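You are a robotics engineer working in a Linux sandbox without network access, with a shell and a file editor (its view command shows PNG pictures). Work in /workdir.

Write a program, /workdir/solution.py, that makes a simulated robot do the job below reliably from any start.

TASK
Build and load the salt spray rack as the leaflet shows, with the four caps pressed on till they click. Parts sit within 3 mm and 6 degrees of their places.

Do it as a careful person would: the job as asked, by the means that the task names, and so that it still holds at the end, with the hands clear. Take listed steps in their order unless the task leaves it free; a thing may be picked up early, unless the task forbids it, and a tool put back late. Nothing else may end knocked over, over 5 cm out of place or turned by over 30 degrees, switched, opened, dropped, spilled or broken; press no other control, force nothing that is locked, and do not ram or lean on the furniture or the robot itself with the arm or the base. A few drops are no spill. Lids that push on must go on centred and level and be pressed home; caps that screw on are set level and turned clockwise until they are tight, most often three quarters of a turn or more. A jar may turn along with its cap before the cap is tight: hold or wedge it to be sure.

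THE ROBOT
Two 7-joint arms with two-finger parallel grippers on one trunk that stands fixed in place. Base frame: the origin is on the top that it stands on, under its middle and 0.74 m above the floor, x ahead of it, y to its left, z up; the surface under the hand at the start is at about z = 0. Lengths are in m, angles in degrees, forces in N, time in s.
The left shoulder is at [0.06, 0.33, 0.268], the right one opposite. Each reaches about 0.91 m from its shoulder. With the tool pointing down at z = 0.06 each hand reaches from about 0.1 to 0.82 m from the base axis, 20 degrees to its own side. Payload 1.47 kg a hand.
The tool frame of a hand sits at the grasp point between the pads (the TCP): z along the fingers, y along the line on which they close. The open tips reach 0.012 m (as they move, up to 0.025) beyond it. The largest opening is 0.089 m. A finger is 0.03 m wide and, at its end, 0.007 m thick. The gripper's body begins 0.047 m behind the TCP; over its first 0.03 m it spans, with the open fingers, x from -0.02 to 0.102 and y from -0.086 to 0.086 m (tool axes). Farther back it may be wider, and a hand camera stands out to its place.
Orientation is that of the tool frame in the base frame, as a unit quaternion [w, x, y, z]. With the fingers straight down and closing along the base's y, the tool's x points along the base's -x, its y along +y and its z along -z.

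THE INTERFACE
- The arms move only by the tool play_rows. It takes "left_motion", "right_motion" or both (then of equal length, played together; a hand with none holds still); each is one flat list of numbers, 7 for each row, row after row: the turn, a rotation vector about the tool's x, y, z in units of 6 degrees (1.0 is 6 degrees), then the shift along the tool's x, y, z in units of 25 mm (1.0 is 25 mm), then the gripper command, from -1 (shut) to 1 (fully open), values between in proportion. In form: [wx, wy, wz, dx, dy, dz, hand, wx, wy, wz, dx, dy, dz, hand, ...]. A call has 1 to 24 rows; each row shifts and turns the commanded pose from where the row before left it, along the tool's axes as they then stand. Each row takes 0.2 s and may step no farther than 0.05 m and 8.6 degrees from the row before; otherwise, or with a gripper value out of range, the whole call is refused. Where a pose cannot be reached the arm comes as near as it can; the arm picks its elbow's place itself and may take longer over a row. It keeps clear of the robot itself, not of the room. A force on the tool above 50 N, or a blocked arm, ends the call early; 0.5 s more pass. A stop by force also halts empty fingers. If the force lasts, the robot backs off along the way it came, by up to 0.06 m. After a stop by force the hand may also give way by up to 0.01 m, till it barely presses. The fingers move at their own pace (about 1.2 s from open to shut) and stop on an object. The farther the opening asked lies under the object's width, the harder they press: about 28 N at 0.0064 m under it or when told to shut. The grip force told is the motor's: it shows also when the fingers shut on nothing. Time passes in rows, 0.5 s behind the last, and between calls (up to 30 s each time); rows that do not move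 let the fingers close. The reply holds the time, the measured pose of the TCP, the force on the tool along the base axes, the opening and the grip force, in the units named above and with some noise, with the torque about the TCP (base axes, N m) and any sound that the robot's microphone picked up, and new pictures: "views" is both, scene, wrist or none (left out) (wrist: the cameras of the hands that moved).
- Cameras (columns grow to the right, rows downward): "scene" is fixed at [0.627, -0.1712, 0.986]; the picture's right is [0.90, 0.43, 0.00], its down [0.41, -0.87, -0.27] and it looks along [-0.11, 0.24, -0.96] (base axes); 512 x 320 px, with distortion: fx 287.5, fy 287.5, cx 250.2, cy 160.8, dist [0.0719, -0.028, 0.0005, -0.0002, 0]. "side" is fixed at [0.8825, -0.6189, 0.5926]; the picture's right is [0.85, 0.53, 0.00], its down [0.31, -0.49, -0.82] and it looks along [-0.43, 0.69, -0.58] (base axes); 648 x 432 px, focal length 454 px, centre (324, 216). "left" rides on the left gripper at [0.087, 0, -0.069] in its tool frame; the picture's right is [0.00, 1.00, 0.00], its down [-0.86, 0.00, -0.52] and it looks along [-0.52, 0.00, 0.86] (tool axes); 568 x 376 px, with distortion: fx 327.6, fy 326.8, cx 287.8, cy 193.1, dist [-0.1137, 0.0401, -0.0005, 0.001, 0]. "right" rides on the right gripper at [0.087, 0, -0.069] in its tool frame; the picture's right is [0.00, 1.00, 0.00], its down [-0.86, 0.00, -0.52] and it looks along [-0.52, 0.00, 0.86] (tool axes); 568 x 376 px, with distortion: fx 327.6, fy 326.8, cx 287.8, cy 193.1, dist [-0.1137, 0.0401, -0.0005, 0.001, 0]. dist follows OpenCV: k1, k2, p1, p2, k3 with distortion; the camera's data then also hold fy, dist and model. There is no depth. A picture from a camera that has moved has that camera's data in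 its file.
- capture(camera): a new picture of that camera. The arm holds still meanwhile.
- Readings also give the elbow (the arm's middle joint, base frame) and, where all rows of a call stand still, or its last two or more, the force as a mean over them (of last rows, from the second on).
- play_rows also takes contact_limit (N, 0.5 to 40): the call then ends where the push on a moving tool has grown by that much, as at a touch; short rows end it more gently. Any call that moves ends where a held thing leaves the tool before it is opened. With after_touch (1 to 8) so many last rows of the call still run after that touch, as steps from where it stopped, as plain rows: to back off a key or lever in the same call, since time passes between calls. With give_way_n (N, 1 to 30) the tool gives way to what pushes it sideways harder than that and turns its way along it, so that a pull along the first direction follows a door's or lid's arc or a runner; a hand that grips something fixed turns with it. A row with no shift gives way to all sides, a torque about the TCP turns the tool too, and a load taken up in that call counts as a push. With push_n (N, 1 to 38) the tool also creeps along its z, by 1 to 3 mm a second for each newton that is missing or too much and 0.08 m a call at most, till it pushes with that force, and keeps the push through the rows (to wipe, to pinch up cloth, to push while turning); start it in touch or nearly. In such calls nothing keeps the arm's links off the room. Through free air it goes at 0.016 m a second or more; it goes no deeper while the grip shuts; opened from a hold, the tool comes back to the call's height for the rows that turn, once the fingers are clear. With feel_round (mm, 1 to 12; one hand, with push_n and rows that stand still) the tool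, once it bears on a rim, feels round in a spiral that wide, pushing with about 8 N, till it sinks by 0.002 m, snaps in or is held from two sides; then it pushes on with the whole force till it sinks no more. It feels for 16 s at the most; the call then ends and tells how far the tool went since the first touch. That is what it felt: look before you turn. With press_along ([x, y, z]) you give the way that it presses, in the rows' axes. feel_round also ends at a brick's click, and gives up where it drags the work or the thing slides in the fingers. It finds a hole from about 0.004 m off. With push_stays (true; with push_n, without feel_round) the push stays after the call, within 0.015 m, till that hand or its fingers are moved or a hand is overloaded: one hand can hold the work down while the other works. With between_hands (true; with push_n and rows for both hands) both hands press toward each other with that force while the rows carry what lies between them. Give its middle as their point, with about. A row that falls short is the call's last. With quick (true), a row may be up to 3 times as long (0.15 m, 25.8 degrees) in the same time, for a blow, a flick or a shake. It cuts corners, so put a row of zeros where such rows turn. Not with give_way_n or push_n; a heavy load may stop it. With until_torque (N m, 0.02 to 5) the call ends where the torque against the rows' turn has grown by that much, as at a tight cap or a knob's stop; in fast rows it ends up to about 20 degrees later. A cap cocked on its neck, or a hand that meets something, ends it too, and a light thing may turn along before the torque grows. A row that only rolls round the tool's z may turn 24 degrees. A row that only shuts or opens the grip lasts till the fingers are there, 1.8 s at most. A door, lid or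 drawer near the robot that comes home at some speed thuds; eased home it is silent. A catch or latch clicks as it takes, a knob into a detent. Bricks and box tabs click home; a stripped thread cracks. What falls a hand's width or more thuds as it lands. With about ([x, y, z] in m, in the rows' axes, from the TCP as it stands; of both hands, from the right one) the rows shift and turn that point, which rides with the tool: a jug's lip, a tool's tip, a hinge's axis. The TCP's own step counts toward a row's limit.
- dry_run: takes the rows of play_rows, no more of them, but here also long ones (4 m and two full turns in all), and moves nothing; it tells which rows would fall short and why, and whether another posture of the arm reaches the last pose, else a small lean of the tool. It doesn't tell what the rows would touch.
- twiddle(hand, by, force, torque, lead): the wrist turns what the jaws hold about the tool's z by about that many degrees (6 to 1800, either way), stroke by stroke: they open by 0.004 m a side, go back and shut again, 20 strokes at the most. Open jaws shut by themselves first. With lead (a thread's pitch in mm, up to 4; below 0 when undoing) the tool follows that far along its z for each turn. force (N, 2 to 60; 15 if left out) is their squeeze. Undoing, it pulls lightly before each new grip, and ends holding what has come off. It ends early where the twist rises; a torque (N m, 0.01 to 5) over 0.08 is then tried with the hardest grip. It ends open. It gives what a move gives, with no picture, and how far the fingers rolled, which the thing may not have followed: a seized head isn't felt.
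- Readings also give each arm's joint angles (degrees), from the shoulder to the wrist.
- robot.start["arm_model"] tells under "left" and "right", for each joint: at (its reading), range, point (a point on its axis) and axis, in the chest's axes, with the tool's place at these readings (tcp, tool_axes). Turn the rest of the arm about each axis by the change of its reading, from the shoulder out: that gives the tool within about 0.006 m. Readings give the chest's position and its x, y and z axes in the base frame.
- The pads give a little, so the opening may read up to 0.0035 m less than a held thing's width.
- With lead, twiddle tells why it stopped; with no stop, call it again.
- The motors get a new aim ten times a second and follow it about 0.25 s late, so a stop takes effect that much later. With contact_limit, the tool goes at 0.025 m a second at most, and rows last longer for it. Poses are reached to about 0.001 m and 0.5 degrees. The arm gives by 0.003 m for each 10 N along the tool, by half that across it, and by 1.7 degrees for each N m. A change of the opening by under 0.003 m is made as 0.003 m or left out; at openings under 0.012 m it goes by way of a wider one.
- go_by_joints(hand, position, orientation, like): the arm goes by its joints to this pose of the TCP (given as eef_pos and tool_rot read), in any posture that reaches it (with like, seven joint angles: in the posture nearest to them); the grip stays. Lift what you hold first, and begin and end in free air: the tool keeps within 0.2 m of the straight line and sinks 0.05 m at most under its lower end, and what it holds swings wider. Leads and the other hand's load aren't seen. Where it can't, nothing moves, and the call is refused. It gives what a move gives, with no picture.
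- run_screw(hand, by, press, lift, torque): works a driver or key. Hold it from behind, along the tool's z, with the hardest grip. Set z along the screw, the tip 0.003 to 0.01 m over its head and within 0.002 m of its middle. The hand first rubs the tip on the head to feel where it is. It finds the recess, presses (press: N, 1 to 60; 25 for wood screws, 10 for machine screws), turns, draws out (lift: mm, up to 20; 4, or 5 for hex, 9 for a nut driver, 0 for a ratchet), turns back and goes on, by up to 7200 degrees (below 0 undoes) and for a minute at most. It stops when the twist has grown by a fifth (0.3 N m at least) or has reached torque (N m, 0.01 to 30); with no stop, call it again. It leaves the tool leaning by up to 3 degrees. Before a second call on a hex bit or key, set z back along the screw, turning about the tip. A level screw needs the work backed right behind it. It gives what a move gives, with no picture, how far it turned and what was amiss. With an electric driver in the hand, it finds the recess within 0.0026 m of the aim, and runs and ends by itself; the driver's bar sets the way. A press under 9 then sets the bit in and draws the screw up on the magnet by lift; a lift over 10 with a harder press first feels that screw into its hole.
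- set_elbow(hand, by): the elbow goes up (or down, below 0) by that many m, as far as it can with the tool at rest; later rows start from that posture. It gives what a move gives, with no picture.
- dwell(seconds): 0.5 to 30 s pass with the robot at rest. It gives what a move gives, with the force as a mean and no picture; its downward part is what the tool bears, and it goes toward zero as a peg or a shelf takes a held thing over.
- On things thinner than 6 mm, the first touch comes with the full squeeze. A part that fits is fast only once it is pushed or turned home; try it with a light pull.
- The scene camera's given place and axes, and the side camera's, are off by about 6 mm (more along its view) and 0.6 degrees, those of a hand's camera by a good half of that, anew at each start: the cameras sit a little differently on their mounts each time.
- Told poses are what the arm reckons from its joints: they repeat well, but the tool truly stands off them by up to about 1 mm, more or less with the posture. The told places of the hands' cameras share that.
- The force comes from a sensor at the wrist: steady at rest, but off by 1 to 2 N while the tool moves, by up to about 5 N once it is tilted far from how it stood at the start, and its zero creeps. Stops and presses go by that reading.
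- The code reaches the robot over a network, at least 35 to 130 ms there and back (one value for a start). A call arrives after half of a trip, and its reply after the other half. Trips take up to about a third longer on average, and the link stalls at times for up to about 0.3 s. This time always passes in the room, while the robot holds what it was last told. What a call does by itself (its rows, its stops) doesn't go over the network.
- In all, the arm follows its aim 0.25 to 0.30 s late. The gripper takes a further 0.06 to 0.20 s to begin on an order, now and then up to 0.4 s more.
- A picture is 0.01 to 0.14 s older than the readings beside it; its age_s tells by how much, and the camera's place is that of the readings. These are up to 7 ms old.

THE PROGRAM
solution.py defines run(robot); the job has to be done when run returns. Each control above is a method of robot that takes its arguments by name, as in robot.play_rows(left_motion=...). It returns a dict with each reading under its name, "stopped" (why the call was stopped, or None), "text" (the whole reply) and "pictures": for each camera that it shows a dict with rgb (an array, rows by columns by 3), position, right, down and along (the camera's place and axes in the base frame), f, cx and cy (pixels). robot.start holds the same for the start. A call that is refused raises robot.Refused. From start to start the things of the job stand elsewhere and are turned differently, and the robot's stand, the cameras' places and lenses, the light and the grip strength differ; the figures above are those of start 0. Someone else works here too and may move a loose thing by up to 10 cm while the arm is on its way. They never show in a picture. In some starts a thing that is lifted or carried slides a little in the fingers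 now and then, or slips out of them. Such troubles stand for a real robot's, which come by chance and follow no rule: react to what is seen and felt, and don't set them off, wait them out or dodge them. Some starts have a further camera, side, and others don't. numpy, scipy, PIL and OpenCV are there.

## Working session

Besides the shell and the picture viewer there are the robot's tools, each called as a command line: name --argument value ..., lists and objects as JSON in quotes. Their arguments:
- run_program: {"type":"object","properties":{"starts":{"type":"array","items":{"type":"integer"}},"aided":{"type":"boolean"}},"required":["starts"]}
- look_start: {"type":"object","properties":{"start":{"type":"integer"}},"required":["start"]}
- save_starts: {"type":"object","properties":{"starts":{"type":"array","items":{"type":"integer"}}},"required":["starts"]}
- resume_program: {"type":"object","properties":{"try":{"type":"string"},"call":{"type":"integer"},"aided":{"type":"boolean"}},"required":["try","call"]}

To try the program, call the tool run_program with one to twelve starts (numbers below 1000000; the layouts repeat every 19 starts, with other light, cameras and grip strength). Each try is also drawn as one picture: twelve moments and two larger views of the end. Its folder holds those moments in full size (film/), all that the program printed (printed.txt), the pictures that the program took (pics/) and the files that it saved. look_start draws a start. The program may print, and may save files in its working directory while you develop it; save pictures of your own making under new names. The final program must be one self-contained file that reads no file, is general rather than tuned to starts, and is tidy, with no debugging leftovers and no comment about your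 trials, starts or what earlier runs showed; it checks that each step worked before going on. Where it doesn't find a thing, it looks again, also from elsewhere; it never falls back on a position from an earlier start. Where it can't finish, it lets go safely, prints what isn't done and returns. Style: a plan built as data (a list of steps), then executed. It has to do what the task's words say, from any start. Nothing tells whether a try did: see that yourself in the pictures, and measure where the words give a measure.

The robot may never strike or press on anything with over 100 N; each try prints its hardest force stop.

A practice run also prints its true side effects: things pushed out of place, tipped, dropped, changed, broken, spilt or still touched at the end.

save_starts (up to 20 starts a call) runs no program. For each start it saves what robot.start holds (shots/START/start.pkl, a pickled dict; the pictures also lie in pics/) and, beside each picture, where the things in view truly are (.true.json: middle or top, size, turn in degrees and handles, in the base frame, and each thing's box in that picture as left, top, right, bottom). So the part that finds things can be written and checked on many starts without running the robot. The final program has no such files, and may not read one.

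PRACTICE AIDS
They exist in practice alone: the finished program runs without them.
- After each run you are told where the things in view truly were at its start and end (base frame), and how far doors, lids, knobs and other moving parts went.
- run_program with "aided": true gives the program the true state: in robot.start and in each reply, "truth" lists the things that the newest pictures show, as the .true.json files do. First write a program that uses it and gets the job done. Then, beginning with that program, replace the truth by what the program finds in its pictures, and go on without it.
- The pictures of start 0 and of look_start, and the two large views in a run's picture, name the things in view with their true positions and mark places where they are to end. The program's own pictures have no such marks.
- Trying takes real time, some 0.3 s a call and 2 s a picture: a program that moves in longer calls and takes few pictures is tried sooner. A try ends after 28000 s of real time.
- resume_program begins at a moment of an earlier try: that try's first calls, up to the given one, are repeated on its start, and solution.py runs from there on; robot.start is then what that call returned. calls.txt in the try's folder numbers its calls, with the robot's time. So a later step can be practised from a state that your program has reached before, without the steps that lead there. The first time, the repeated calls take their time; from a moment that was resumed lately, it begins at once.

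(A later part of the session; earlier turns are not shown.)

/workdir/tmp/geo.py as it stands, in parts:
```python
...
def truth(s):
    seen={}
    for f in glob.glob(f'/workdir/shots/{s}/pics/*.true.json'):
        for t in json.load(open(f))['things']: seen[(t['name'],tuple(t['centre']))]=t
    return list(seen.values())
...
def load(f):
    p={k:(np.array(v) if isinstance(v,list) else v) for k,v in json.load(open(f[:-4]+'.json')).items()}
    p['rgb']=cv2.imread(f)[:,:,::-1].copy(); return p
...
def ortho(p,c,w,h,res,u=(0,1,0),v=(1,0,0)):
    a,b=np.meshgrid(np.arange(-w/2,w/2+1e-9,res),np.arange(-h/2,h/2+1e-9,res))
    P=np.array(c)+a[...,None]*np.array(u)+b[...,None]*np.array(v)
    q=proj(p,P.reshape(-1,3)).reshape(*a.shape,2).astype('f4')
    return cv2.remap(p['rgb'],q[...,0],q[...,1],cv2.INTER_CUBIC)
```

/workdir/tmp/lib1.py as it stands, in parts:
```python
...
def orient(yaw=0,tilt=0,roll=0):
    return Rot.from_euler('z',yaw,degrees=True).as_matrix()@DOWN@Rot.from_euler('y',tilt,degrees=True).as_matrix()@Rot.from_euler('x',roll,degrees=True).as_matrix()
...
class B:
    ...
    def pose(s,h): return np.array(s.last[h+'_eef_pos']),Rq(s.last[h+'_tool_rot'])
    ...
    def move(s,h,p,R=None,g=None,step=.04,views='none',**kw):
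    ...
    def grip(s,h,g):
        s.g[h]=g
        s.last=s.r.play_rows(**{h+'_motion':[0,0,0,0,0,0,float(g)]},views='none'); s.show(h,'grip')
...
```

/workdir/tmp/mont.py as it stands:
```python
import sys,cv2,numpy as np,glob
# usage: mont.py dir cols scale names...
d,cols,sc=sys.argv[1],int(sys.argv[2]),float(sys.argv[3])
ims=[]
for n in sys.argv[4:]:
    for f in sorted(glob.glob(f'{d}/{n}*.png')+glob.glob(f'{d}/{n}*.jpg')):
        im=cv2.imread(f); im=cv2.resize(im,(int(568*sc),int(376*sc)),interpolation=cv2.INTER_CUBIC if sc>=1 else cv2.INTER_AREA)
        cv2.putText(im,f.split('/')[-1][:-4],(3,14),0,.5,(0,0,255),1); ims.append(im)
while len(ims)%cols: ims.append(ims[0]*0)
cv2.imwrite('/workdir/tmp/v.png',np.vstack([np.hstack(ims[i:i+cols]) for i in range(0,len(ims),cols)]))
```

```bash
cd /workdir; d=$(ls -d runs/*start1 | tail -1); echo $d; cat $d/printed.txt | cut -c1-300; ls $d/pics/*.png | xargs -n1 basename | tr '\n' ' '
```

```text
runs/005_start1
 l 3.0 [0.5006 0.3003 0.2993] err [ 0.6  0.3 -0.7] [-0.1  0.1  0. ] F [0.2, 0.0, 0.0] w 0.0887 0.1 J [ 23  -8 -18 113  -2  74 -84]  
 r 6.9 [ 0.5493 -0.1196  0.2509] err [-0.7  0.4  0.9] [0.1 0.1 0.2] F [0.1, 0.0, 0.1] w 0.0887 0.0 J [ 72  18 -56  99  16  71 -78]  
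 l 9.7 [0.5004 0.3001 0.2993] err [ 0.4  0.1 -0.7] [-0.1  0.   0.2] F [0.1, 0.0, 0.1] w 0.0887 0.1 J [ 17  -8 -13 113  -2  74  -4]  
 l 13.8 [0.5508 0.1303 0.2701] err [0.8 0.3 0.1] [ 0.1 -0.   0.1] F [-0.2, 0.2, 1.1] w 0.0887 0.1 J [  26   45  -36  116  121  139 -140]  
 r 17.0 [ 0.549  -0.1193  0.2512] err [-1.   0.7  1.2] [ 0.1 -0.1  0.1] F [0.0, 0.5, 0.0] w 0.0887 0.0 J [ 82  27 -72  98  27  74   5]  
grip r 19.7 [ 0.5501 -0.1196  0.25  ] err [0.1 0.4 0. ] [ 0.  -0.1 -0. ] F [0.0, 0.3, -0.1] w 0.022 0.1 J [ 82  27 -72  98  27  74   5]  
 r 22.8 [ 0.5497 -0.1201  0.2505] err [-0.3 -0.1  0.5] [ 0.1 -0.2  0.2] F [0.2, 0.4, -0.1] w 0.022 0.1 J [ 87  43 -87  97  43  83  84]  
grip r 24.1 [ 0.5496 -0.12    0.2502] err [-0.4  0.   0.2] [ 0.1 -0.2  0.2] F [0.1, 0.3, 0.2] w 0.044 0.0 J [ 87  43 -87  97  43  83  84]  
 r 27.3 [ 0.5498 -0.1205  0.2501] err [-0.2 -0.5  0.1] [-0.1  0.1 -0. ] F [0.0, 0.1, -0.2] w 0.044 0.0 J [ 82  27 -72  98  27  75   5]  
 l 28.7 [0.5501 0.1993 0.2998] err [ 0.1 -0.7 -0.2] [ 0.1 -0.1 -0.2] F [-0.3, -0.1, 0.4] w 0.0887 0.1 J [  34   32  -59  113   96  123 -134]  
 r 31.0 [ 0.676  -0.3129  0.1002] err [0.  0.1 0.2] [ 0.1  0.  -0. ] F [0.3, 0.2, -0.3] w 0.044 0.0 J [ 40  49 -53  86  42  66 -22]  
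 r 32.1 [ 0.6759 -0.3138  0.0362] err [-0.1 -0.8  1.2] [-0.   0.1 -0. ] F [0.0, -0.5, -0.3] w 0.044 0.0 J [ 38  55 -50  88  46  60 -24]  
grip r 33.6 [ 0.6756 -0.3129  0.0358] err [-0.4  0.1  0.8] [-0.   0.1 -0. ] F [-0.3, 0.2, 0.0] w 0.0211 28.3 J [ 38  55 -50  88  46  60 -24]  
 r 34.7 [ 0.6748 -0.3131  0.1001] err [-1.2 -0.1  0.1] [-0.   0.1 -0. ] F [0.1, 0.1, -0.2] w 0.0211 28.0 J [ 40  50 -54  86  43  66 -22]  
 r 36.6 [ 0.5498 -0.201   0.2506] err [-0.2 -1.   0.6] [ 0.  -0.1 -0.1] F [0.0, 0.4, -0.3] w 0.0211 27.6 J [ 84  22 -79 105  23  72  -2]  
   TRUTH [([0.408, -0.387, 0.019], 106.0, 0), ([0.574, -0.28, 0.019], 49.0, 0), ([0.549, -0.199, 0.223], 37.0, 180), ([0.482, -0.383, 0.019], 66.0, 0)]
 r 39.9 [ 0.5499 -0.0263  0.2508] err [-0.1 -0.3  0.8] [-0.   0.1  0.1] F [0.2, 0.8, 0.0] w 0.0211 27.7 J [ 45  29 -43 117 107 101 -47]  
grip l 41.6 [0.5505 0.1997 0.2996] err [ 0.5 -0.3 -0.4] [0. 0. 0.] F [-0.1, 0.0, 0.5] w 0.0403 0.0 J [  34   32  -59  113   96  123 -134]  
 l 43.0 [0.5497 0.07   0.2495] err [-0.3  0.  -0.5] [0. 0. 0.] F [0.0, 0.3, 1.1] w 0.0403 0.1 J [  47   34  -53  118  107  110 -137]  
   TRUTH [([0.408, -0.387, 0.019], 106.0, 0), ([0.574, -0.28, 0.019], 49.0, 0), ([0.55, 0.003, 0.253], 0.0, 90), ([0.482, -0.383, 0.019], 66.0, 0)]
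 l 44.0 [0.5505 0.0353 0.2499] err [ 0.5  0.3 -0.1] [0. 0. 0.] F [0.0, -0.4, 0.7] w 0.0403 0.0 J [  50   33  -51  118  110  106 -136]  
 l 46.5 [0.5502 0.0176 0.2495] err [ 0.2 -0.4 -0.5] [0. 0. 0.] F [-0.4, 0.0, 0.8] w 0.0403 0.1 J [  51   33  -50  117  111  104 -136]  
 l 47.5 [0.5505 0.019  0.2495] err [ 0.5 -0.5 -0.5] [0. 0. 0.] F [-0.5, 0.1, 0.7] w 0.0403 0.1 J [  51   33  -50  117  111  104 -136]  
grip l 53.2 [0.5501 0.019  0.2495] err [ 0.1 -0.5 -0.5] [0. 0. 0.] F [-2.3, -0.2, 0.8] w 0.0301 27.7 J [  51   33  -50  117  111  104 -136]  
 r 53.2 [ 0.55   -0.0262  0.2507] err [ 0.  -0.2  0.7] [-0.2  0.   0.2] F [2.0, 0.6, -0.1] w 0.0211 28.0 J [ 45  29 -43 117 107 101 -47]  
grip r 54.4 [ 0.5499 -0.0246  0.2549] err [-0.1  1.4  4.9] [ 0.2 -0.2  0.2] F [0.5, 2.0, 6.6] w 0.0391 0.0 J [ 45  29 -43 117 107 101 -47]  [('heard', 'thud')]
 r 55.5 [ 0.5476 -0.0954  0.2501] err [-2.4  4.6  0.1] [0.2 0.2 0.5] F [-0.4, 3.5, -0.9] w 0.04 0.0 J [ 39  31 -47 118 101 109 -48]  
   TRUTH [([0.408, -0.387, 0.019], 106.0, 0), ([0.574, -0.28, 0.019], 49.0, 0), ([0.522, 0.013, 0.021], -85.0, 86), ([0.482, -0.383, 0.019], 66.0, 0)]
 r 58.7 [ 0.4994 -0.3002  0.2506] err [-0.6 -0.2  0.6] [ 0.1 -0.1  0.1] F [0.1, 0.5, 0.0] w 0.04 0.1 J [ 60 -11 -53 120 -10  67  11]  
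 l 62.3 [0.5505 0.1002 0.1995] err [ 0.5  0.2 -0.5] [0.2 0.1 0.1] F [0.0, 0.2, -0.1] w 0.0 20.3 J [ 84  36 -73 100  37  72  -9]  
   TRUTH [([0.408, -0.387, 0.019], 106.0, 0), ([0.574, -0.28, 0.019], 49.0, 0), ([0.522, 0.013, 0.021], -85.0, 86), ([0.482, -0.383, 0.019], 66.0, 0)]
joints l 63.4 [0.5501 0.1    0.1997] err [ 0.1  0.  -0.3] [0.1 0.1 0.1] F [-0.1, 0.1, 0.1] w 0.0 20.8 J [ 83  35 -72 101  35  71  -8]  
 l 64.4 [0.5501 0.1    0.2503] err [0.1 0.  0.3] [ 0.1 -0.   0.1] F [0.1, 0.0, 0.1] w 0.0 20.6 J [ 83  32 -74  95  31  77  -6]  
left hand would fall short: row 1, 2, 3 (row 1: the arm is stretched; short by 0.155 m and 0.0 degrees; another posture of the arm reaches the last pose)
000_left.png 000_right.png 000_scene.png 000_side.png 007_left.png 009_left.png 012_left.png 014_left.png 016_left.png 021_right.png 025_right.png 028_scene.png 030_right.png 034_left.png 035_scene.png 037_left.png 039_left.png 040_side.png 046_left.png 047_scene.png 051_left.png 052_scene.png 
```

```bash
cd /workdir; cat > tmp/o.py <<'E'
import sys; sys.path.insert(0,'tmp')
from geo import *
D='runs/005_start1/pics/'
def grid(im,res):
    im=im[:,:,::-1].copy(); h,w=im.shape[:2]; s=int(round(.02/res))
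    for k in range(-20,21):
        for m in range(-20,21):
            cv2.circle(im,(w//2+k*s,h//2+m*s),2 if k==0 or m==0 else 1,(0,0,255) if k%5 and m%5 else (0,200,0),-1)
    return im
out=[]
for n in (7,9,12,14):
    p=load(D+f'{n:03d}_left.png')
    out.append(grid(ortho(p,[.55,-.12,.35],.26,.28,.000625,(-1,0,0),(0,0,-1)),.000625))
a=np.hstack(out)
b=np.hstack([cv2.resize(cv2.imread(D+n+'.png'),(556,368)) for n in ('025_right','034_left','039_left')])
cv2.imwrite('tmp/v.png',np.vstack([a[:,:1668],b]))
E
python3 tmp/o.py
```

```text
(no output)
```

View /workdir/tmp/v.png

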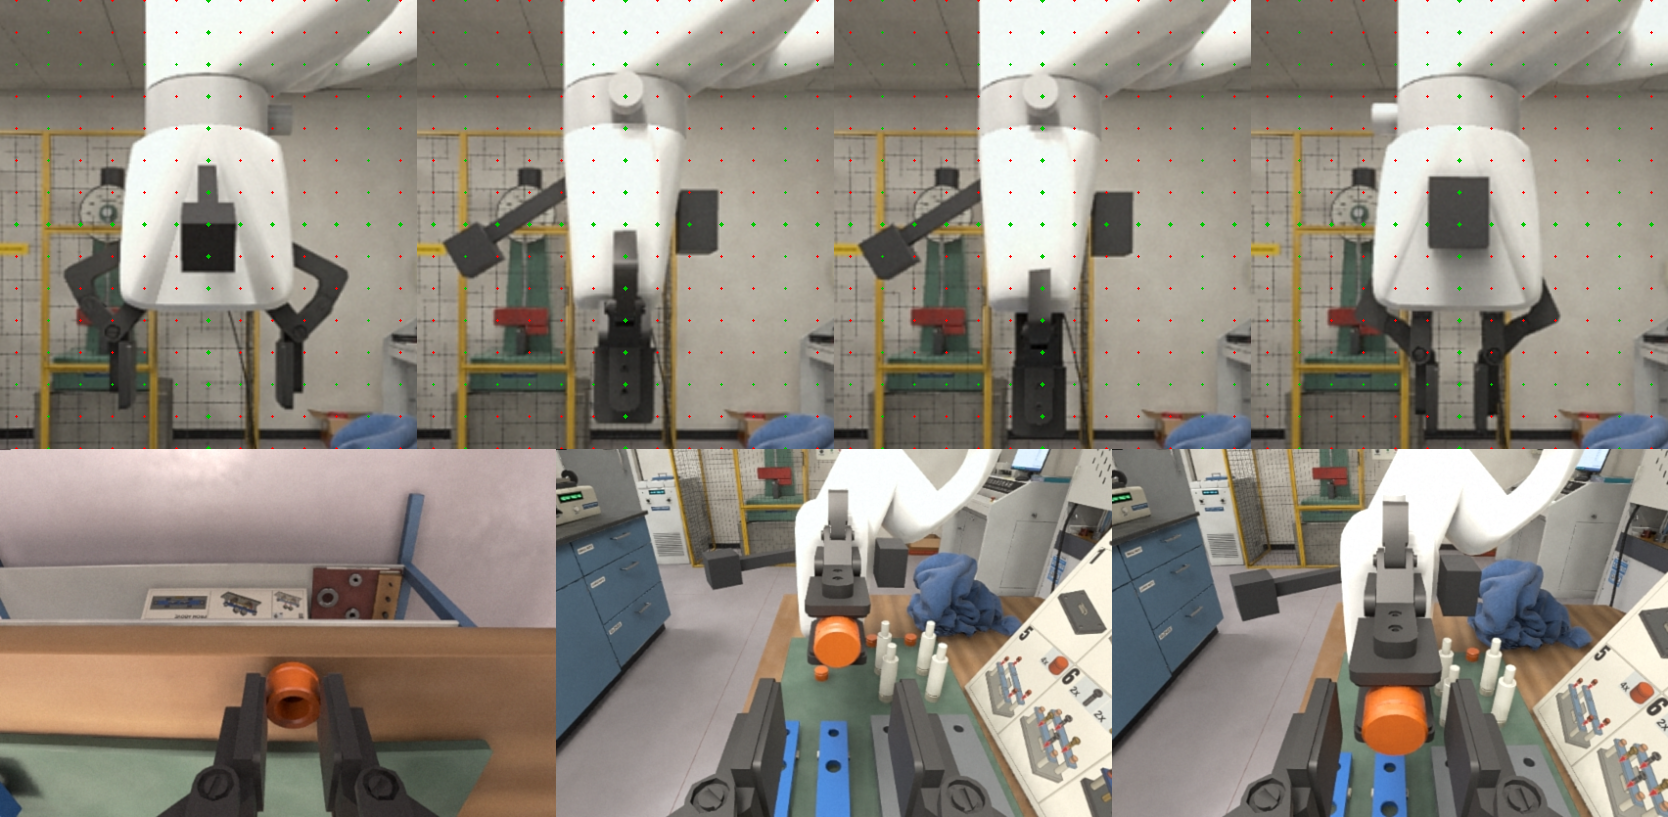

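```bash
cd /workdir
cat tmp/lib1.py > solution.py; cat >> solution.py <<'E'
import builtins
LOG=open('log.txt','w')
def print(*a): builtins.print(*a,file=LOG,flush=True)
B.show=lambda s,h,tag='': (s.last['stopped'] and 'as much as' not in s.last['stopped'] or s.last.get('heard')) and print('    !',s.last['t'],(s.last['stopped'] or '')[:200],s.last.get('heard'))
def run(robot):
    b=B(robot)
    b.move('left',[.4,.45,.3],orient(90)); b.move('right',[.4,-.45,.3],orient(-90))
    T0=robot.capture(camera='scene')['truth']
    c=[t for t in T0 if 'coupon' in t['name']][0]['centre']; bx,by=c[0]+.045,c[1]-.3
    def near(name,p):
        L=[t for t in b.last['truth'] if name in t['name']]
        return min(L,key=lambda t:np.linalg.norm(np.array(t['centre'])-p))
    def job(h,t,w,dz,yaw,to,yaw2,zend):
        name=t['name']; p=np.array(t['centre']); g=lambda w:w/.0444-1
        print('JOB',name,p,b.last['t'])
        for z in (.25,p[2]+dz+.06,p[2]+dz+.03):
            b.move(h,[p[0],p[1],z],orient(yaw),g(w+.018))
            q=near(name,p)
            if np.linalg.norm(q['centre']-p)>.002: print('  MOVED at z',z,q['centre'],q['yaw'],q['tilt'],b.last['t']); p=np.array(q['centre'])
        b.move(h,p+[0,0,dz+.03]); b.move(h,p+[0,0,dz],step=.01)
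        q=near(name,p)
        if np.linalg.norm(q['centre']-p)>.002: print('  MOVED at bottom',q['centre'],q['yaw'],q['tilt'])
        b.grip(h,-1)
        def rel(tag):
            P,R=b.pose(h); q=near(name,P-[0,0,dz]); print('  ',tag,np.round(R.T@(q['centre']-P)*1e3),q['yaw'],q['tilt'],b.last[h+'_opening'],b.last[h+'_grasp_force'])
        rel('grip')
        b.move(h,[p[0],p[1],.2]); rel('lift')
        b.move(h,[to[0],to[1],.2],orient(yaw2)); rel('over')
        b.move(h,[to[0],to[1],zend+dz+.035]); rel('near')
        if b.last[h+'_opening']>.002:
            b.move(h,[to[0],to[1],zend+dz-.002],step=.003,contact_limit=8); rel('down')
            if 'cap' in name:
                b.move(h,b.c[h][0]-[.003,0,.018],step=.003); rel('press')
                b.move(h,b.c[h][0]+[.003,0,.012])
        b.grip(h,g(w+.012)); b.move(h,[to[0],to[1],.22]); q=near(name,np.array([*to,zend])); print('   end',np.round((q['centre']-np.array([*to,zend]))*1e3),q['tilt'])
    get=lambda n:[t for t in T0 if n in t['name'] and t['tilt']<10]
    job('left',get('coupon')[0],.003,.04,90,(bx,by),90,.069); b.move('left',[.4,.45,.3],orient(90))
    H=[(bx+a,by+c) for a in(-.045,.045) for c in(.095,-.095)]
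    for t,to in zip(get('rack post'),H): job('right',t,.022,.027,-90,to,-90,.068)
    for t,x in zip(sorted(get('rail'),key=lambda t:t['centre'][0]),(-.045,.045)): job('right',t,.034,.016,-90,(bx+x,by),-90,.099)
    for t,to in zip([t for t in get('cap') if np.hypot(t['centre'][0]-.06,t['centre'][1]+.33)<.68 and t['centre'][0]>bx-.08],H): job('right',t,.022,.021,-180,to,-180,.1125)
    b.move('right',[.4,-.45,.3],orient(-90))
    for t,to in zip([t for t in get('bolt') if np.hypot(t['centre'][0]-.06,t['centre'][1]-.33)<.68],[(bx+a,by+c) for a in(-.045,.045) for c in(.045,-.045)]): job('left',t,.026,.044,180,to,180,.084)
E
```

```text
(no output)
```

run_program --starts '[20,21,23,25,28,31]' --aided true

```text
start 20: the program ran to its end; ended at 280 s after 179 calls; force stops 0; side effects: none; picture: runs/006_start20/film.png
truly, at the start (base frame, m): steel coupon middle [0.395, 0.25, 0.045], turned 90.0 degrees; rack post middle [0.405, -0.23, 0.058], turned 90.0 degrees; rack post middle [0.405, -0.295, 0.058], turned 90.0 degrees; rack post middle [0.475, -0.23, 0.058], turned 90.0 degrees; rack post middle [0.475, -0.295, 0.058], turned 90.0 degrees; hanging rail middle [0.553, -0.05, 0.023], turned 90.0 degrees; yellow zinc specimen bolt middle [0.428, 0.117, 0.04], turned 167.0 degrees; black oxide specimen bolt middle [0.439, 0.192, 0.04], turned -38.0 degrees; hanging rail middle [0.615, -0.05, 0.023], turned 90.0 degrees; yellow zinc specimen bolt middle [0.606, 0.11, 0.04], turned 149.0 degrees; black oxide specimen bolt middle [0.629, 0.166, 0.04], turned -143.0 degrees; post cap middle [0.408, -0.387, 0.019], turned 106.0 degrees; post cap middle [0.574, -0.28, 0.019], turned 49.0 degrees; post cap middle [0.676, -0.313,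 0.009], turned 35.0 degrees; post cap middle [0.482, -0.383, 0.019], turned 66.0 degrees; salt spray rack leaflet middle [0.237, -0.056, 0.133], turned 92.0 degrees
truly, at the end (base frame, m): steel coupon middle [0.438, -0.05, 0.069], turned 90.0 degrees; rack post middle [0.395, 0.045, 0.068], turned 89.0 degrees; rack post middle [0.395, -0.145, 0.068], turned 90.0 degrees; rack post middle [0.485, 0.045, 0.068], turned 97.0 degrees; rack post middle [0.485, -0.145, 0.068], turned 90.0 degrees; hanging rail middle [0.395, -0.05, 0.099], turned 90.0 degrees; yellow zinc specimen bolt middle [0.396, -0.004, 0.084], turned 167.0 degrees; black oxide specimen bolt middle [0.395, -0.094, 0.084], turned -30.0 degrees; hanging rail middle [0.485, -0.05, 0.099], turned 90.0 degrees; yellow zinc specimen bolt middle [0.486, -0.005, 0.084], turned 150.0 degrees; black oxide specimen bolt middle [0.485, -0.095, 0.084], turned -143.0 degrees; post cap middle [0.395, 0.045, 0.113], turned 100.0 degrees; post cap middle [0.395, -0.145, 0.113], turned 48.0 degrees; post cap middle [0.676, -0.313, 0.009], turned 35.0 degrees; post cap middle [0.485, 0.045, 0.113], turned 55.0 degrees; rack base middle [0.44, -0.05, 0.029], turned 90.0 degrees

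start 21: the program ran to its end; ended at 270 s after 166 calls; force stops 0; side effects: none; picture: runs/006_start21/film.png
truly, at the start (base frame, m): steel coupon middle [0.395, 0.3, 0.045], turned 90.0 degrees; rack post middle [0.405, -0.18, 0.058], turned 90.0 degrees; rack post middle [0.405, -0.245, 0.058], turned 90.0 degrees; rack post middle [0.475, -0.18, 0.058], turned 90.0 degrees; rack post middle [0.475, -0.245, 0.058], turned 90.0 degrees; hanging rail middle [0.553, 0.0, 0.023], turned 90.0 degrees; yellow zinc specimen bolt middle [0.475, 0.18, 0.04], turned 90.0 degrees; black oxide specimen bolt middle [0.416, 0.356, 0.04], turned 81.0 degrees; hanging rail middle [0.615, 0.0, 0.023], turned 90.0 degrees; yellow zinc specimen bolt middle [0.336, 0.358, 0.01], turned 4.0 degrees; black oxide specimen bolt middle [0.453, 0.294, 0.04], turned 17.0 degrees; post cap middle [0.666, -0.141, 0.009], turned -77.0 degrees; post cap middle [0.393, -0.304, 0.019], turned 2.0 degrees; post cap middle [0.556, -0.153, 0.019], turned 37.0 degrees; post cap middle [0.674, 0.115, 0.009], turned -149.0 degrees; salt spray rack leaflet middle [0.246, 0.008, 0.133], turned 91.0 degrees
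truly, at the end (base frame, m): steel coupon middle [0.395, 0.3, 0.045], turned 90.0 degrees; rack post middle [0.395, 0.095, 0.068], turned 89.0 degrees; rack post middle [0.395, -0.095, 0.068], turned 83.0 degrees; rack post middle [0.485, 0.095, 0.068], turned 91.0 degrees; rack post middle [0.485, -0.095, 0.068], turned 90.0 degrees; hanging rail middle [0.394, 0.0, 0.099], turned 90.0 degrees; yellow zinc specimen bolt middle [0.395, 0.044, 0.084], turned 88.0 degrees; black oxide specimen bolt middle [0.394, -0.046, 0.084], turned 90.0 degrees; hanging rail middle [0.485, 0.0, 0.099], turned 90.0 degrees; yellow zinc specimen bolt middle [0.336, 0.358, 0.01], turned 4.0 degrees; black oxide specimen bolt middle [0.486, 0.044, 0.084], turned 20.0 degrees; post cap middle [0.395, 0.095, 0.114], turned -76.0 degrees; post cap middle [0.395, -0.095, 0.113], turned 0.0 degrees; post cap middle [0.485, 0.095, 0.114], turned 37.0 degrees; post cap middle [0.674, 0.115, 0.009], turned -149.0 degrees; rack base middle [0.44, 0.0, 0.029], turned 90.0 degrees

start 23: the program ran to its end; ended at 296 s after 179 calls; force stops 0; side effects: none; picture: runs/006_start23/film.png
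truly, at the start (base frame, m): steel coupon middle [0.395, 0.3, 0.045], turned 90.0 degrees; rack post middle [0.405, -0.18, 0.058], turned 90.0 degrees; rack post middle [0.405, -0.245, 0.058], turned 90.0 degrees; rack post middle [0.475, -0.18, 0.058], turned 90.0 degrees; rack post middle [0.475, -0.245, 0.058], turned 90.0 degrees; hanging rail middle [0.553, 0.0, 0.023], turned 90.0 degrees; yellow zinc specimen bolt middle [0.475, 0.18, 0.04], turned 90.0 degrees; black oxide specimen bolt middle [0.396, 0.215, 0.04], turned 146.0 degrees; hanging rail middle [0.615, 0.0, 0.023], turned 90.0 degrees; yellow zinc specimen bolt middle [0.3, 0.273, 0.03], turned -155.0 degrees; black oxide specimen bolt middle [0.657, 0.187, 0.03], turned 35.0 degrees; post cap middle [0.663, -0.3, 0.011], turned -99.0 degrees; post cap middle [0.541, -0.344, 0.019], turned 66.0 degrees; post cap middle [0.42, -0.336, 0.019], turned 103.0 degrees; post cap middle [0.683, -0.09, 0.009], turned 101.0 degrees; salt spray rack leaflet middle [0.244, -0.042, 0.133], turned 91.0 degrees
truly, at the end (base frame, m): steel coupon middle [0.44, 0.0, 0.069], turned 90.0 degrees; rack post middle [0.395, 0.095, 0.068], turned 89.0 degrees; rack post middle [0.395, -0.095, 0.068], turned 89.0 degrees; rack post middle [0.485, 0.095, 0.068], turned 90.0 degrees; rack post middle [0.485, -0.095, 0.068], turned 90.0 degrees; hanging rail middle [0.395, 0.0, 0.099], turned 90.0 degrees; yellow zinc specimen bolt middle [0.395, 0.045, 0.084], turned 90.0 degrees; black oxide specimen bolt middle [0.395, -0.045, 0.084], turned 150.0 degrees; hanging rail middle [0.484, 0.0, 0.099], turned 90.0 degrees; yellow zinc specimen bolt middle [0.485, 0.044, 0.084], turned -150.0 degrees; black oxide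 specimen bolt middle [0.484, -0.046, 0.084], turned 29.0 degrees; post cap middle [0.663, -0.3, 0.011], turned -99.0 degrees; post cap middle [0.395, 0.095, 0.113], turned 65.0 degrees; post cap middle [0.395, -0.095, 0.113], turned 99.0 degrees; post cap middle [0.485, 0.095, 0.113], turned 101.0 degrees; rack base middle [0.44, 0.0, 0.029], turned 90.0 degrees

start 25: the program ran to its end; ended at 316 s after 193 calls; force stops 0; side effects: none; picture: runs/006_start25/film.png
truly, at the start (base frame, m): steel coupon middle [0.395, 0.3, 0.045], turned 90.0 degrees; rack post middle [0.405, -0.18, 0.058], turned 90.0 degrees; rack post middle [0.405, -0.245, 0.058], turned 90.0 degrees; rack post middle [0.475, -0.18, 0.058], turned 90.0 degrees; rack post middle [0.475, -0.245, 0.058], turned 90.0 degrees; hanging rail middle [0.553, 0.0, 0.023], turned 90.0 degrees; yellow zinc specimen bolt middle [0.475, 0.18, 0.04], turned 90.0 degrees; black oxide specimen bolt middle [0.478, 0.341, 0.04], turned -108.0 degrees; hanging rail middle [0.615, 0.0, 0.023], turned 90.0 degrees; yellow zinc specimen bolt middle [0.321, 0.314, 0.03], turned 51.0 degrees; black oxide specimen bolt middle [0.591, 0.247, 0.04], turned 69.0 degrees; post cap middle [0.597, -0.257, 0.019], turned 133.0 degrees; post cap middle [0.381, -0.282, 0.019], turned -96.0 degrees; post cap middle [0.602, -0.315, 0.019], turned -66.0 degrees; post cap middle [0.671, -0.122, 0.009], turned 86.0 degrees; rack base middle [0.44, 0.0, 0.029], turned 90.0 degrees
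truly, at the end (base frame, m): steel coupon middle [0.44, 0.006, 0.075], turned 90.0 degrees; rack post middle [0.395, 0.095, 0.068], turned 90.0 degrees; rack post middle [0.395, -0.095, 0.068], turned 91.0 degrees; rack post middle [0.485, 0.095, 0.068], turned 90.0 degrees; rack post middle [0.485, -0.095, 0.068], turned 88.0 degrees; hanging rail middle [0.395, 0.0, 0.099], turned 90.0 degrees; yellow zinc specimen bolt middle [0.395, 0.045, 0.084], turned 90.0 degrees; black oxide specimen bolt middle [0.395, -0.046, 0.084], turned -108.0 degrees; hanging rail middle [0.485, 0.0, 0.099], turned 90.0 degrees; yellow zinc specimen bolt middle [0.485, 0.045, 0.084], turned 50.0 degrees; black oxide specimen bolt middle [0.486, -0.045, 0.084], turned 69.0 degrees; post cap middle [0.395, 0.095, 0.113], turned 133.0 degrees; post cap middle [0.395, -0.095, 0.113], turned -95.0 degrees; post cap middle [0.485, 0.095, 0.113], turned -66.0 degrees; post cap middle [0.485, -0.095, 0.113], turned 87.0 degrees; rack base middle [0.44, 0.0, 0.029], turned 90.0 degrees

start 28: the program ran to its end; ended at 297 s after 191 calls; force stops 0; side effects: none; picture: runs/006_start28/film.png
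truly, at the start (base frame, m): steel coupon middle [0.345, 0.25, 0.045], turned 90.0 degrees; rack post middle [0.355, -0.23, 0.058], turned 90.0 degrees; rack post middle [0.355, -0.295, 0.058], turned 90.0 degrees; rack post middle [0.425, -0.23, 0.058], turned 90.0 degrees; rack post middle [0.425, -0.295, 0.058], turned 90.0 degrees; hanging rail middle [0.503, -0.05, 0.023], turned 90.0 degrees; yellow zinc specimen bolt middle [0.425, 0.13, 0.04], turned 90.0 degrees; black oxide specimen bolt middle [0.274, 0.29, 0.03], turned -36.0 degrees; hanging rail middle [0.565, -0.05, 0.023], turned 90.0 degrees; yellow zinc specimen bolt middle [0.557, 0.102, 0.04], turned 38.0 degrees; black oxide specimen bolt middle [0.561, 0.2, 0.04], turned 110.0 degrees; post cap middle [0.617, -0.28, 0.009], turned 145.0 degrees; post cap middle [0.608, -0.201, 0.009], turned -135.0 degrees; post cap middle [0.528, -0.377, 0.019], turned -169.0 degrees; post cap middle [0.507, -0.249, 0.019], turned -33.0 degrees; rack base middle [0.39, -0.05, 0.029], turned 90.0 degrees
truly, at the end (base frame, m): steel coupon middle [0.39, -0.05, 0.069], turned 90.0 degrees; rack post middle [0.345, 0.045, 0.068], turned 90.0 degrees; rack post middle [0.345, -0.145, 0.068], turned 87.0 degrees; rack post middle [0.435, 0.045, 0.068], turned 89.0 degrees; rack post middle [0.435, -0.145, 0.068], turned 88.0 degrees; hanging rail middle [0.501, -0.05, 0.023], turned 90.0 degrees; yellow zinc specimen bolt middle [0.346, -0.003, 0.064], turned 88.0 degrees; black oxide specimen bolt middle [0.286, 0.339, 0.01], turned 125.0 degrees; hanging rail middle [0.435, -0.05, 0.099], turned 90.0 degrees; yellow zinc specimen bolt middle [0.435, -0.006, 0.084], turned 30.0 degrees; black oxide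 specimen bolt middle [0.436, -0.096, 0.084], turned 109.0 degrees; post cap middle [0.345, 0.045, 0.113], turned 141.0 degrees; post cap middle [0.345, -0.145, 0.113], turned -138.0 degrees; post cap middle [0.435, 0.045, 0.113], turned -172.0 degrees; post cap middle [0.435, -0.145, 0.113], turned -37.0 degrees; rack base middle [0.39, -0.05, 0.029], turned 90.0 degrees

start 31: the program ran to its end; ended at 271 s after 175 calls; force stops 0; side effects: none; picture: runs/006_start31/film.png
truly, at the start (base frame, m): steel coupon middle [0.445, 0.25, 0.045], turned 90.0 degrees; rack post middle [0.455, -0.23, 0.058], turned 90.0 degrees; rack post middle [0.455, -0.295, 0.058], turned 90.0 degrees; rack post middle [0.525, -0.23, 0.058], turned 90.0 degrees; rack post middle [0.525, -0.295, 0.058], turned 90.0 degrees; hanging rail middle [0.603, -0.05, 0.023], turned 90.0 degrees; yellow zinc specimen bolt middle [0.525, 0.13, 0.04], turned 90.0 degrees; black oxide specimen bolt middle [0.431, 0.134, 0.04], turned 35.0 degrees; hanging rail middle [0.665, -0.05, 0.023], turned 90.0 degrees; yellow zinc specimen bolt middle [0.58, 0.165, 0.04], turned -119.0 degrees; black oxide specimen bolt middle [0.451, 0.18, 0.04], turned -170.0 degrees; post cap middle [0.648, -0.243, 0.019], turned -173.0 degrees; post cap middle [0.536, -0.357, 0.019], turned 67.0 degrees; post cap middle [0.457, -0.34, 0.019], turned 41.0 degrees; post cap middle [0.722, 0.051, 0.009], turned 50.0 degrees; salt spray rack leaflet middle [0.286, -0.042, 0.133], turned 89.0 degrees
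truly, at the end (base frame, m): steel coupon middle [0.49, -0.05, 0.069], turned 90.0 degrees; rack post middle [0.445, 0.045, 0.068], turned 89.0 degrees; rack post middle [0.445, -0.145, 0.068], turned 90.0 degrees; rack post middle [0.535, 0.041, 0.069], turned 90.0 degrees; rack post middle [0.629, -0.273, 0.021], turned -4.0 degrees; hanging rail middle [0.445, -0.05, 0.099], turned 90.0 degrees; yellow zinc specimen bolt middle [0.445, -0.005, 0.084], turned 90.0 degrees; black oxide specimen bolt middle [0.445, -0.095, 0.084], turned 29.0 degrees; hanging rail middle [0.531, -0.053, 0.074], turned 88.0 degrees; yellow zinc specimen bolt middle [0.487, -0.188, 0.02], turned 171.0 degrees; black oxide specimen bolt middle [0.467, -0.102, 0.064], turned -60.0 degrees; post cap middle [0.445, 0.045, 0.113], turned -176.0 degrees; post cap middle [0.491, -0.305, 0.019], turned 52.0 degrees; post cap middle [0.535, 0.036, 0.116], turned 57.0 degrees; post cap middle [0.722, 0.051, 0.009], turned 50.0 degrees; rack base middle [0.49, -0.05, 0.029], turned 90.0 degrees
```

```bash
cd /workdir; ls runs/006_start20; cat > tmp/sum6.py <<'E'
import re,sys,numpy as np
for s in (20,21,23,25,28,31):
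    print('=====',s)
    for job in open(f'runs/006_start{s}/log.txt').read().split('JOB')[1:]:
        L=job.split('\n'); v={}
        for l in L:
            m=re.match(r'\s+(grip|lift|over|near|down|end) \[(.*?)\] (.*)',l)
            if m: v[m[1]]=np.array([float(x) for x in m[2].split()])
        odd='MOVED' in job or any(np.abs(v[k]-v['grip']).max()>1 for k in('lift','over','near','down') if k in v) or np.abs(v['end']).max()>1 or np.abs(v['grip'][:2]).max()>1
        if odd: print(re.sub(r'\s+',' ',job.replace('\n',' |'))[:520])
E
python3 tmp/sum6.py
```

```text
calls.txt
film
film.png
log.txt
pics
printed.txt
solution.py
===== 20
 post cap [ 0.574 -0.28 0.019] 159.3 | grip [ 0. 0. 25.] 49.0 0 0.022 28.0 | lift [ 1. 0. 23.] 49.0 1 0.0216 27.5 | over [ 1. -0. 23.] 49.0 1 0.0216 27.7 | near [ 0. 0. 23.] 49.0 1 0.0216 27.3 | down [-0. 0. 23.] 49.0 1 0.0216 28.2 | ! 177.2 snap | press [-0. 0. 21.] 48.0 2 0.0216 27.7 | end [0. 0. 1.] 0 |
===== 21
 steel coupon [0.395 0.3 0.045] 6.2 | grip [ 0. 0. 40.] 90.0 0 0.0029 24.8 | ! 15.1 stopped in row 3 (left hand): the held thing left the tool; the commanded pose is now the measured one None | lift [ 0. 1. 154.] 90.0 0 0.0 23.1 | over [-300. 46. 155.] 90.0 0 0.0 22.5 | near [-300. 45. 99.] 90.0 0 0.0 22.8 | end [-45. 300. -24.] 0 |
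 post cap [ 0.666 -0.141 0.009] 138.8 | grip [ 1. -0. 22.] -78.0 0 0.0216 27.7 | lift [ 1. 0. 22.] -78.0 0 0.0216 28.0 | over [ 0. -0. 23.] -78.0 0 0.0216 27.8 | near [ 1. 1. 22.] -78.0 0 0.0216 27.9 | down [-0. -0. 23.] -78.0 0 0.0216 28.0 | press [ 1. 0. 18.] -81.0 1 0.0216 27.7 | end [0. 1. 2.] 0 |
 post cap [ 0.393 -0.304 0.019] 163.9 | grip [-0. -0. 23.] 2.0 0 0.0216 28.0 | lift [-0. -0. 23.] 2.0 0 0.0216 28.3 | over [ 0. 0. 23.] 2.0 0 0.0216 27.9 | near [ 0. 0. 21.] 1.0 0 0.0216 27.9 | down [-0. -0. 21.] 1.0 0 0.0216 28.0 | ! 184.1 snap | press [-1. -0. 18.] 1.0 2 0.0216 27.9 | end [0. 0. 1.] 0 |
 post cap [ 0.556 -0.153 0.019] 187.5 | grip [ 1. -1. 23.] 36.0 0 0.0216 28.0 | lift [ 1. 0. 26.] 38.0 0 0.0216 27.1 | over [ 1. -0. 26.] 38.0 0 0.0216 28.0 | near [ 0. -1. 26.] 38.0 0 0.0216 28.1 | down [ 0. 0. 25.] 38.0 6 0.0216 27.8 | press [ 0. 0. 26.] 38.0 6 0.0216 28.4 | end [0. 0. 2.] 0 |
 black oxide specimen bolt [0.416 0.356 0.04 ] 230.2 | grip [ 0. -0. 46.] 81.0 2 0.0259 27.8 | lift [-0. -0. 46.] 91.0 0 0.0245 27.5 | over [-1. -0. 46.] 91.0 0 0.0245 27.7 | near [-1. 0. 46.] 91.0 1 0.024 27.9 | down [-2. -0. 46.] 91.0 0 0.024 27.3 | end [-1. -1. 0.] 0 |
===== 23
 yellow zinc specimen bolt [0.3 0.273 0.03 ] 257.9 | grip [ 0. -1. 45.] -150.0 1 0.0241 27.9 | lift [ 0. 0. 45.] -150.0 1 0.0241 28.0 | over [-1. 1. 45.] -150.0 1 0.0241 28.0 | near [-1. -0. 45.] -150.0 1 0.0241 27.6 | down [-0. -0. 45.] -150.0 1 0.0241 27.8 | end [0. 0. 0.] 0 |
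===== 25
 steel coupon [0.395 0.3 0.045] 6.8 | grip [ 0. -0. 40.] 90.0 0 0.0027 24.6 | lift [-0. -0. 40.] 90.0 0 0.0027 25.0 | over [ 0. 0. 40.] 90.0 0 0.0027 25.8 | near [ 1. -0. 41.] 90.0 0 0.0027 25.4 | down [ 0. -0. 40.] 90.0 0 0.0027 25.1 | end [0. 5. 6.] 17 |
 post cap [ 0.671 -0.122 0.009] 214.3 | grip [-2. 1. 25.] 86.0 0 0.0219 27.9 | lift [-1. 0. 26.] 86.0 0 0.0219 27.8 | over [-1. 1. 26.] 86.0 0 0.0219 27.7 | near [-2. 0. 26.] 86.0 0 0.0219 27.8 | down [-1. 1. 26.] 86.0 0 0.0219 28.2 | ! 232.7 snap | press [-1. 1. 24.] 87.0 2 0.0219 27.5 | end [0. 0. 1.] 0 |
===== 28
 hanging rail [ 0.503 -0.05 0.023] 103.5 | grip [ 1. -1. 19.] 90.0 0 0.0341 28.1 | ! 112.3 stopped in row 5 (right hand): the held thing left the tool; the commanded pose is now the measured one None | lift [ 1. -3. 147.] 90.0 0 0.0 17.4 | over [ 1. 156. 177.] 90.0 0 0.0 22.8 | near [ 0. 156. 127.] 90.0 0 0.0 23.0 | end [156. -0. -76.] 0 |
 post cap [ 0.617 -0.28 0.009] 135.0 | grip [-1. -0. 22.] 145.0 0 0.0216 27.8 | lift [-1. -0. 22.] 145.0 0 0.0216 28.1 | over [ 0. 0. 20.] 142.0 0 0.0216 27.7 | near [-1. 0. 19.] 142.0 0 0.0216 27.9 | down [-0. -0. 19.] 142.0 0 0.0216 27.4 | ! 155.0 snap | press [-1. 1. 16.] 141.0 0 0.0216 27.4 | end [ 0. -0. 1.] 0 |
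 yellow zinc specimen bolt [0.425 0.13 0.04 ] 227.4 | grip [ 0. 0. 44.] 90.0 1 0.024 27.7 | lift [ 0. 0. 43.] 90.0 1 0.024 27.6 | over [-0. 1. 43.] 90.0 1 0.024 28.3 | near [ 0. 0. 44.] 90.0 1 0.024 28.1 | down [-0. 0. 43.] 90.0 1 0.024 27.9 | end [ 1. 2. -20.] 0 |
 black oxide specimen bolt [0.274 0.29 0.03 ] 246.7 | grip [ 1. 1. 45.] -32.0 1 0.0244 27.6 | ! 255.6 stopped in row 4 (left hand): the held thing left the tool; the commanded pose is now the measured one None | lift [ 12. -47. 166.] 126.0 85 0.0 23.0 | over [ 216. -296. 158.] 110.0 0 0.0 22.5 | near [ 216. -296. 121.] 110.0 0 0.0 22.8 | end [216. 295. -44.] 0 |
===== 31
 rack post [ 0.525 -0.295 0.058] 85.9 | grip [ 0. -1. 28.] 90.0 1 0.0221 27.5 | lift [ 0. -1. 28.] 90.0 1 0.0221 28.1 | ! 96.8 stopped in row 4 (right hand): the held thing left the tool; the commanded pose is now the measured one thud | over [ -0. -90. 133.] 90.0 0 0.0 16.2 | near [ -0. -90. 63.] 90.0 0 0.0 22.5 | end [-90. 0. 0.] 0 |
 hanging rail [ 0.665 -0.05 0.023] 118.6 | grip [ 1. -1. 18.] 90.0 0 0.034 28.1 | lift [ 1. -1. 17.] 90.0 0 0.034 27.9 | over [ 0. -1. 18.] 90.0 0 0.034 27.3 | near [ 1. -0. 18.] 90.0 0 0.034 28.3 | down [ 0. -1. 18.] 90.0 0 0.034 28.7 | end [ -1. -5. -21.] 14 |
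 post cap [ 0.648 -0.243 0.019] 138.0 | MOVED at z 0.25 [0.657, -0.243, 0.019] -175.0 0 141.1 | grip [-0. -1. 23.] -175.0 0 0.0215 27.7 | lift [ 0. -1. 24.] -175.0 0 0.0215 28.2 | over [-0. 0. 24.] -175.0 0 0.0215 27.5 | near [-1. -0. 24.] -175.0 0 0.0215 27.7 | down [-1. 0. 24.] -175.0 0 0.0215 28.1 | ! 156.8 snap | press [-1. 0. 19.] -176.0 1 0.0215 27.9 | end [ 0. -0. 1.] 0 |
 post cap [ 0.536 -0.357 0.019] 160.5 | MOVED at z 0.07 [0.526, -0.345, 0.019] 63.0 0 165.5 | MOVED at bottom [0.491, -0.305, 0.019] 52.0 0 | grip [-35. -40. 23.] 52.0 0 0.0 20.2 | lift [-36. -40. 184.] 52.0 0 0.0 20.2 | over [ -1. -190. 90.] -176.0 0 0.0 20.4 | near [ -1. -191. 59.] -176.0 0 0.0 19.9 | end [ 0. 190. 1.] 0 |
 post cap [ 0.457 -0.34 0.019] 175.6 | grip [-1. -0. 23.] 41.0 0 0.0215 27.8 | lift [ 0. -1. 24.] 41.0 0 0.0215 28.0 | over [ 0. -0. 25.] 41.0 0 0.0215 28.5 | near [-0. -0. 24.] 41.0 0 0.0215 27.6 | down [-0. -0. 25.] 41.0 0 0.0215 28.3 | press [-0. 0. 23.] 41.0 3 0.0221 27.8 | end [ 1. -0. 10.] 22 |
 yellow zinc specimen bolt [0.58 0.165 0.04 ] 234.8 | grip [-0. -0. 47.] -119.0 0 0.0277 27.6 | lift [ 0. 0. 47.] -119.0 0 0.0277 27.9 | over [-0. -0. 46.] -119.0 0 0.0277 28.5 | near [-1. -1. 46.] -119.0 1 0.0277 27.3 | down [-1. -1. 45.] -119.0 1 0.0277 28.2 | end [-90. -0. 0.] 0 |
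 black oxide specimen bolt [0.451 0.18 0.04 ] 250.2 | grip [ 0. -0. 44.] -170.0 0 0.0271 27.6 | lift [ 0. 0. 43.] -170.0 0 0.0271 27.2 | over [ 0. -0. 44.] -170.0 0 0.0271 27.8 | near [-0. 0. 44.] -170.0 0 0.0271 28.1 | down [-0. 0. 44.] -170.0 0 0.0271 28.8 | end [-68. -7. -20.] 180 |
```

```bash
cd /workdir
cat tmp/lib1.py > solution.py; cat >> solution.py <<'E'
B.show=lambda s,h,tag='': s.last['stopped'] and print('!',s.last['stopped'][:100])
def run(robot):
    b=B(robot); Y={'left':0,'right':0}; meta=[]
    def go(h,p,yaw):
        p0=b.c[h][0]; n=int(abs(yaw-Y[h])//91)+1; y0=Y[h]
        for i in range(1,n+1): b.move(h,p0+(np.array(p)-p0)*i/n,orient(y0+(yaw-y0)*i/n))
        Y[h]=yaw
    def look(h,at,yaw,ht,tag):
        R=orient(yaw); p=np.array(at)+R@np.array([ht*np.tan(np.radians(25))-.087,0,.069-ht])
        go(h,p,yaw); r=robot.capture(camera=h); meta.append(dict(tag=tag,hand=h,pos=list(r['pictures'][h]['position']),J=b.last[h+'_joint angles'],elbow=b.last[h+'_elbow']))
    go('left',[.42,.45,.3],90); go('right',[.42,-.45,.3],-90)
    T0=robot.capture(camera='scene')['truth']
    c=[t for t in T0 if 'coupon' in t['name']][0]['centre']; O=np.array([c[0]+.045,c[1]-.3,0])
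    for h,s in (('right',-1),('left',1)):
        for x,y,yaw,ht in ((.05,0,90,.29),(.04,0,180,.29),(.05,0,270,.29),(.03,.3,270,.36),(.12,.25,180,.36),(-.08,.28,180,.36),(.03,.3,90,.36)):
            look(h,O+[x,y*s,0],yaw*s,ht,'survey')
        names=('cap','rack post') if s<0 else ('bolt','coupon')
        for t in [t for t in T0 if names[0] in t['name']]+[t for t in T0 if names[1] in t['name']][:1]:
            p=np.array(t['centre'])
            if np.hypot(p[0]-.06,p[1]-.33*s)>.7 or (p[0]<O[0]-.1 and abs(p[1]-O[1])<.33): continue
            ht=.2+t['foot_top_z'][1]-p[2]
            for yaw in (100,200): look(h,p,yaw*s,ht,t['name']+str(t['centre']))
        go(h,[.42,.45*s,.3],90*s)
    json.dump(meta,open('meta.json','w'))
E
```

```text
(no output)
```

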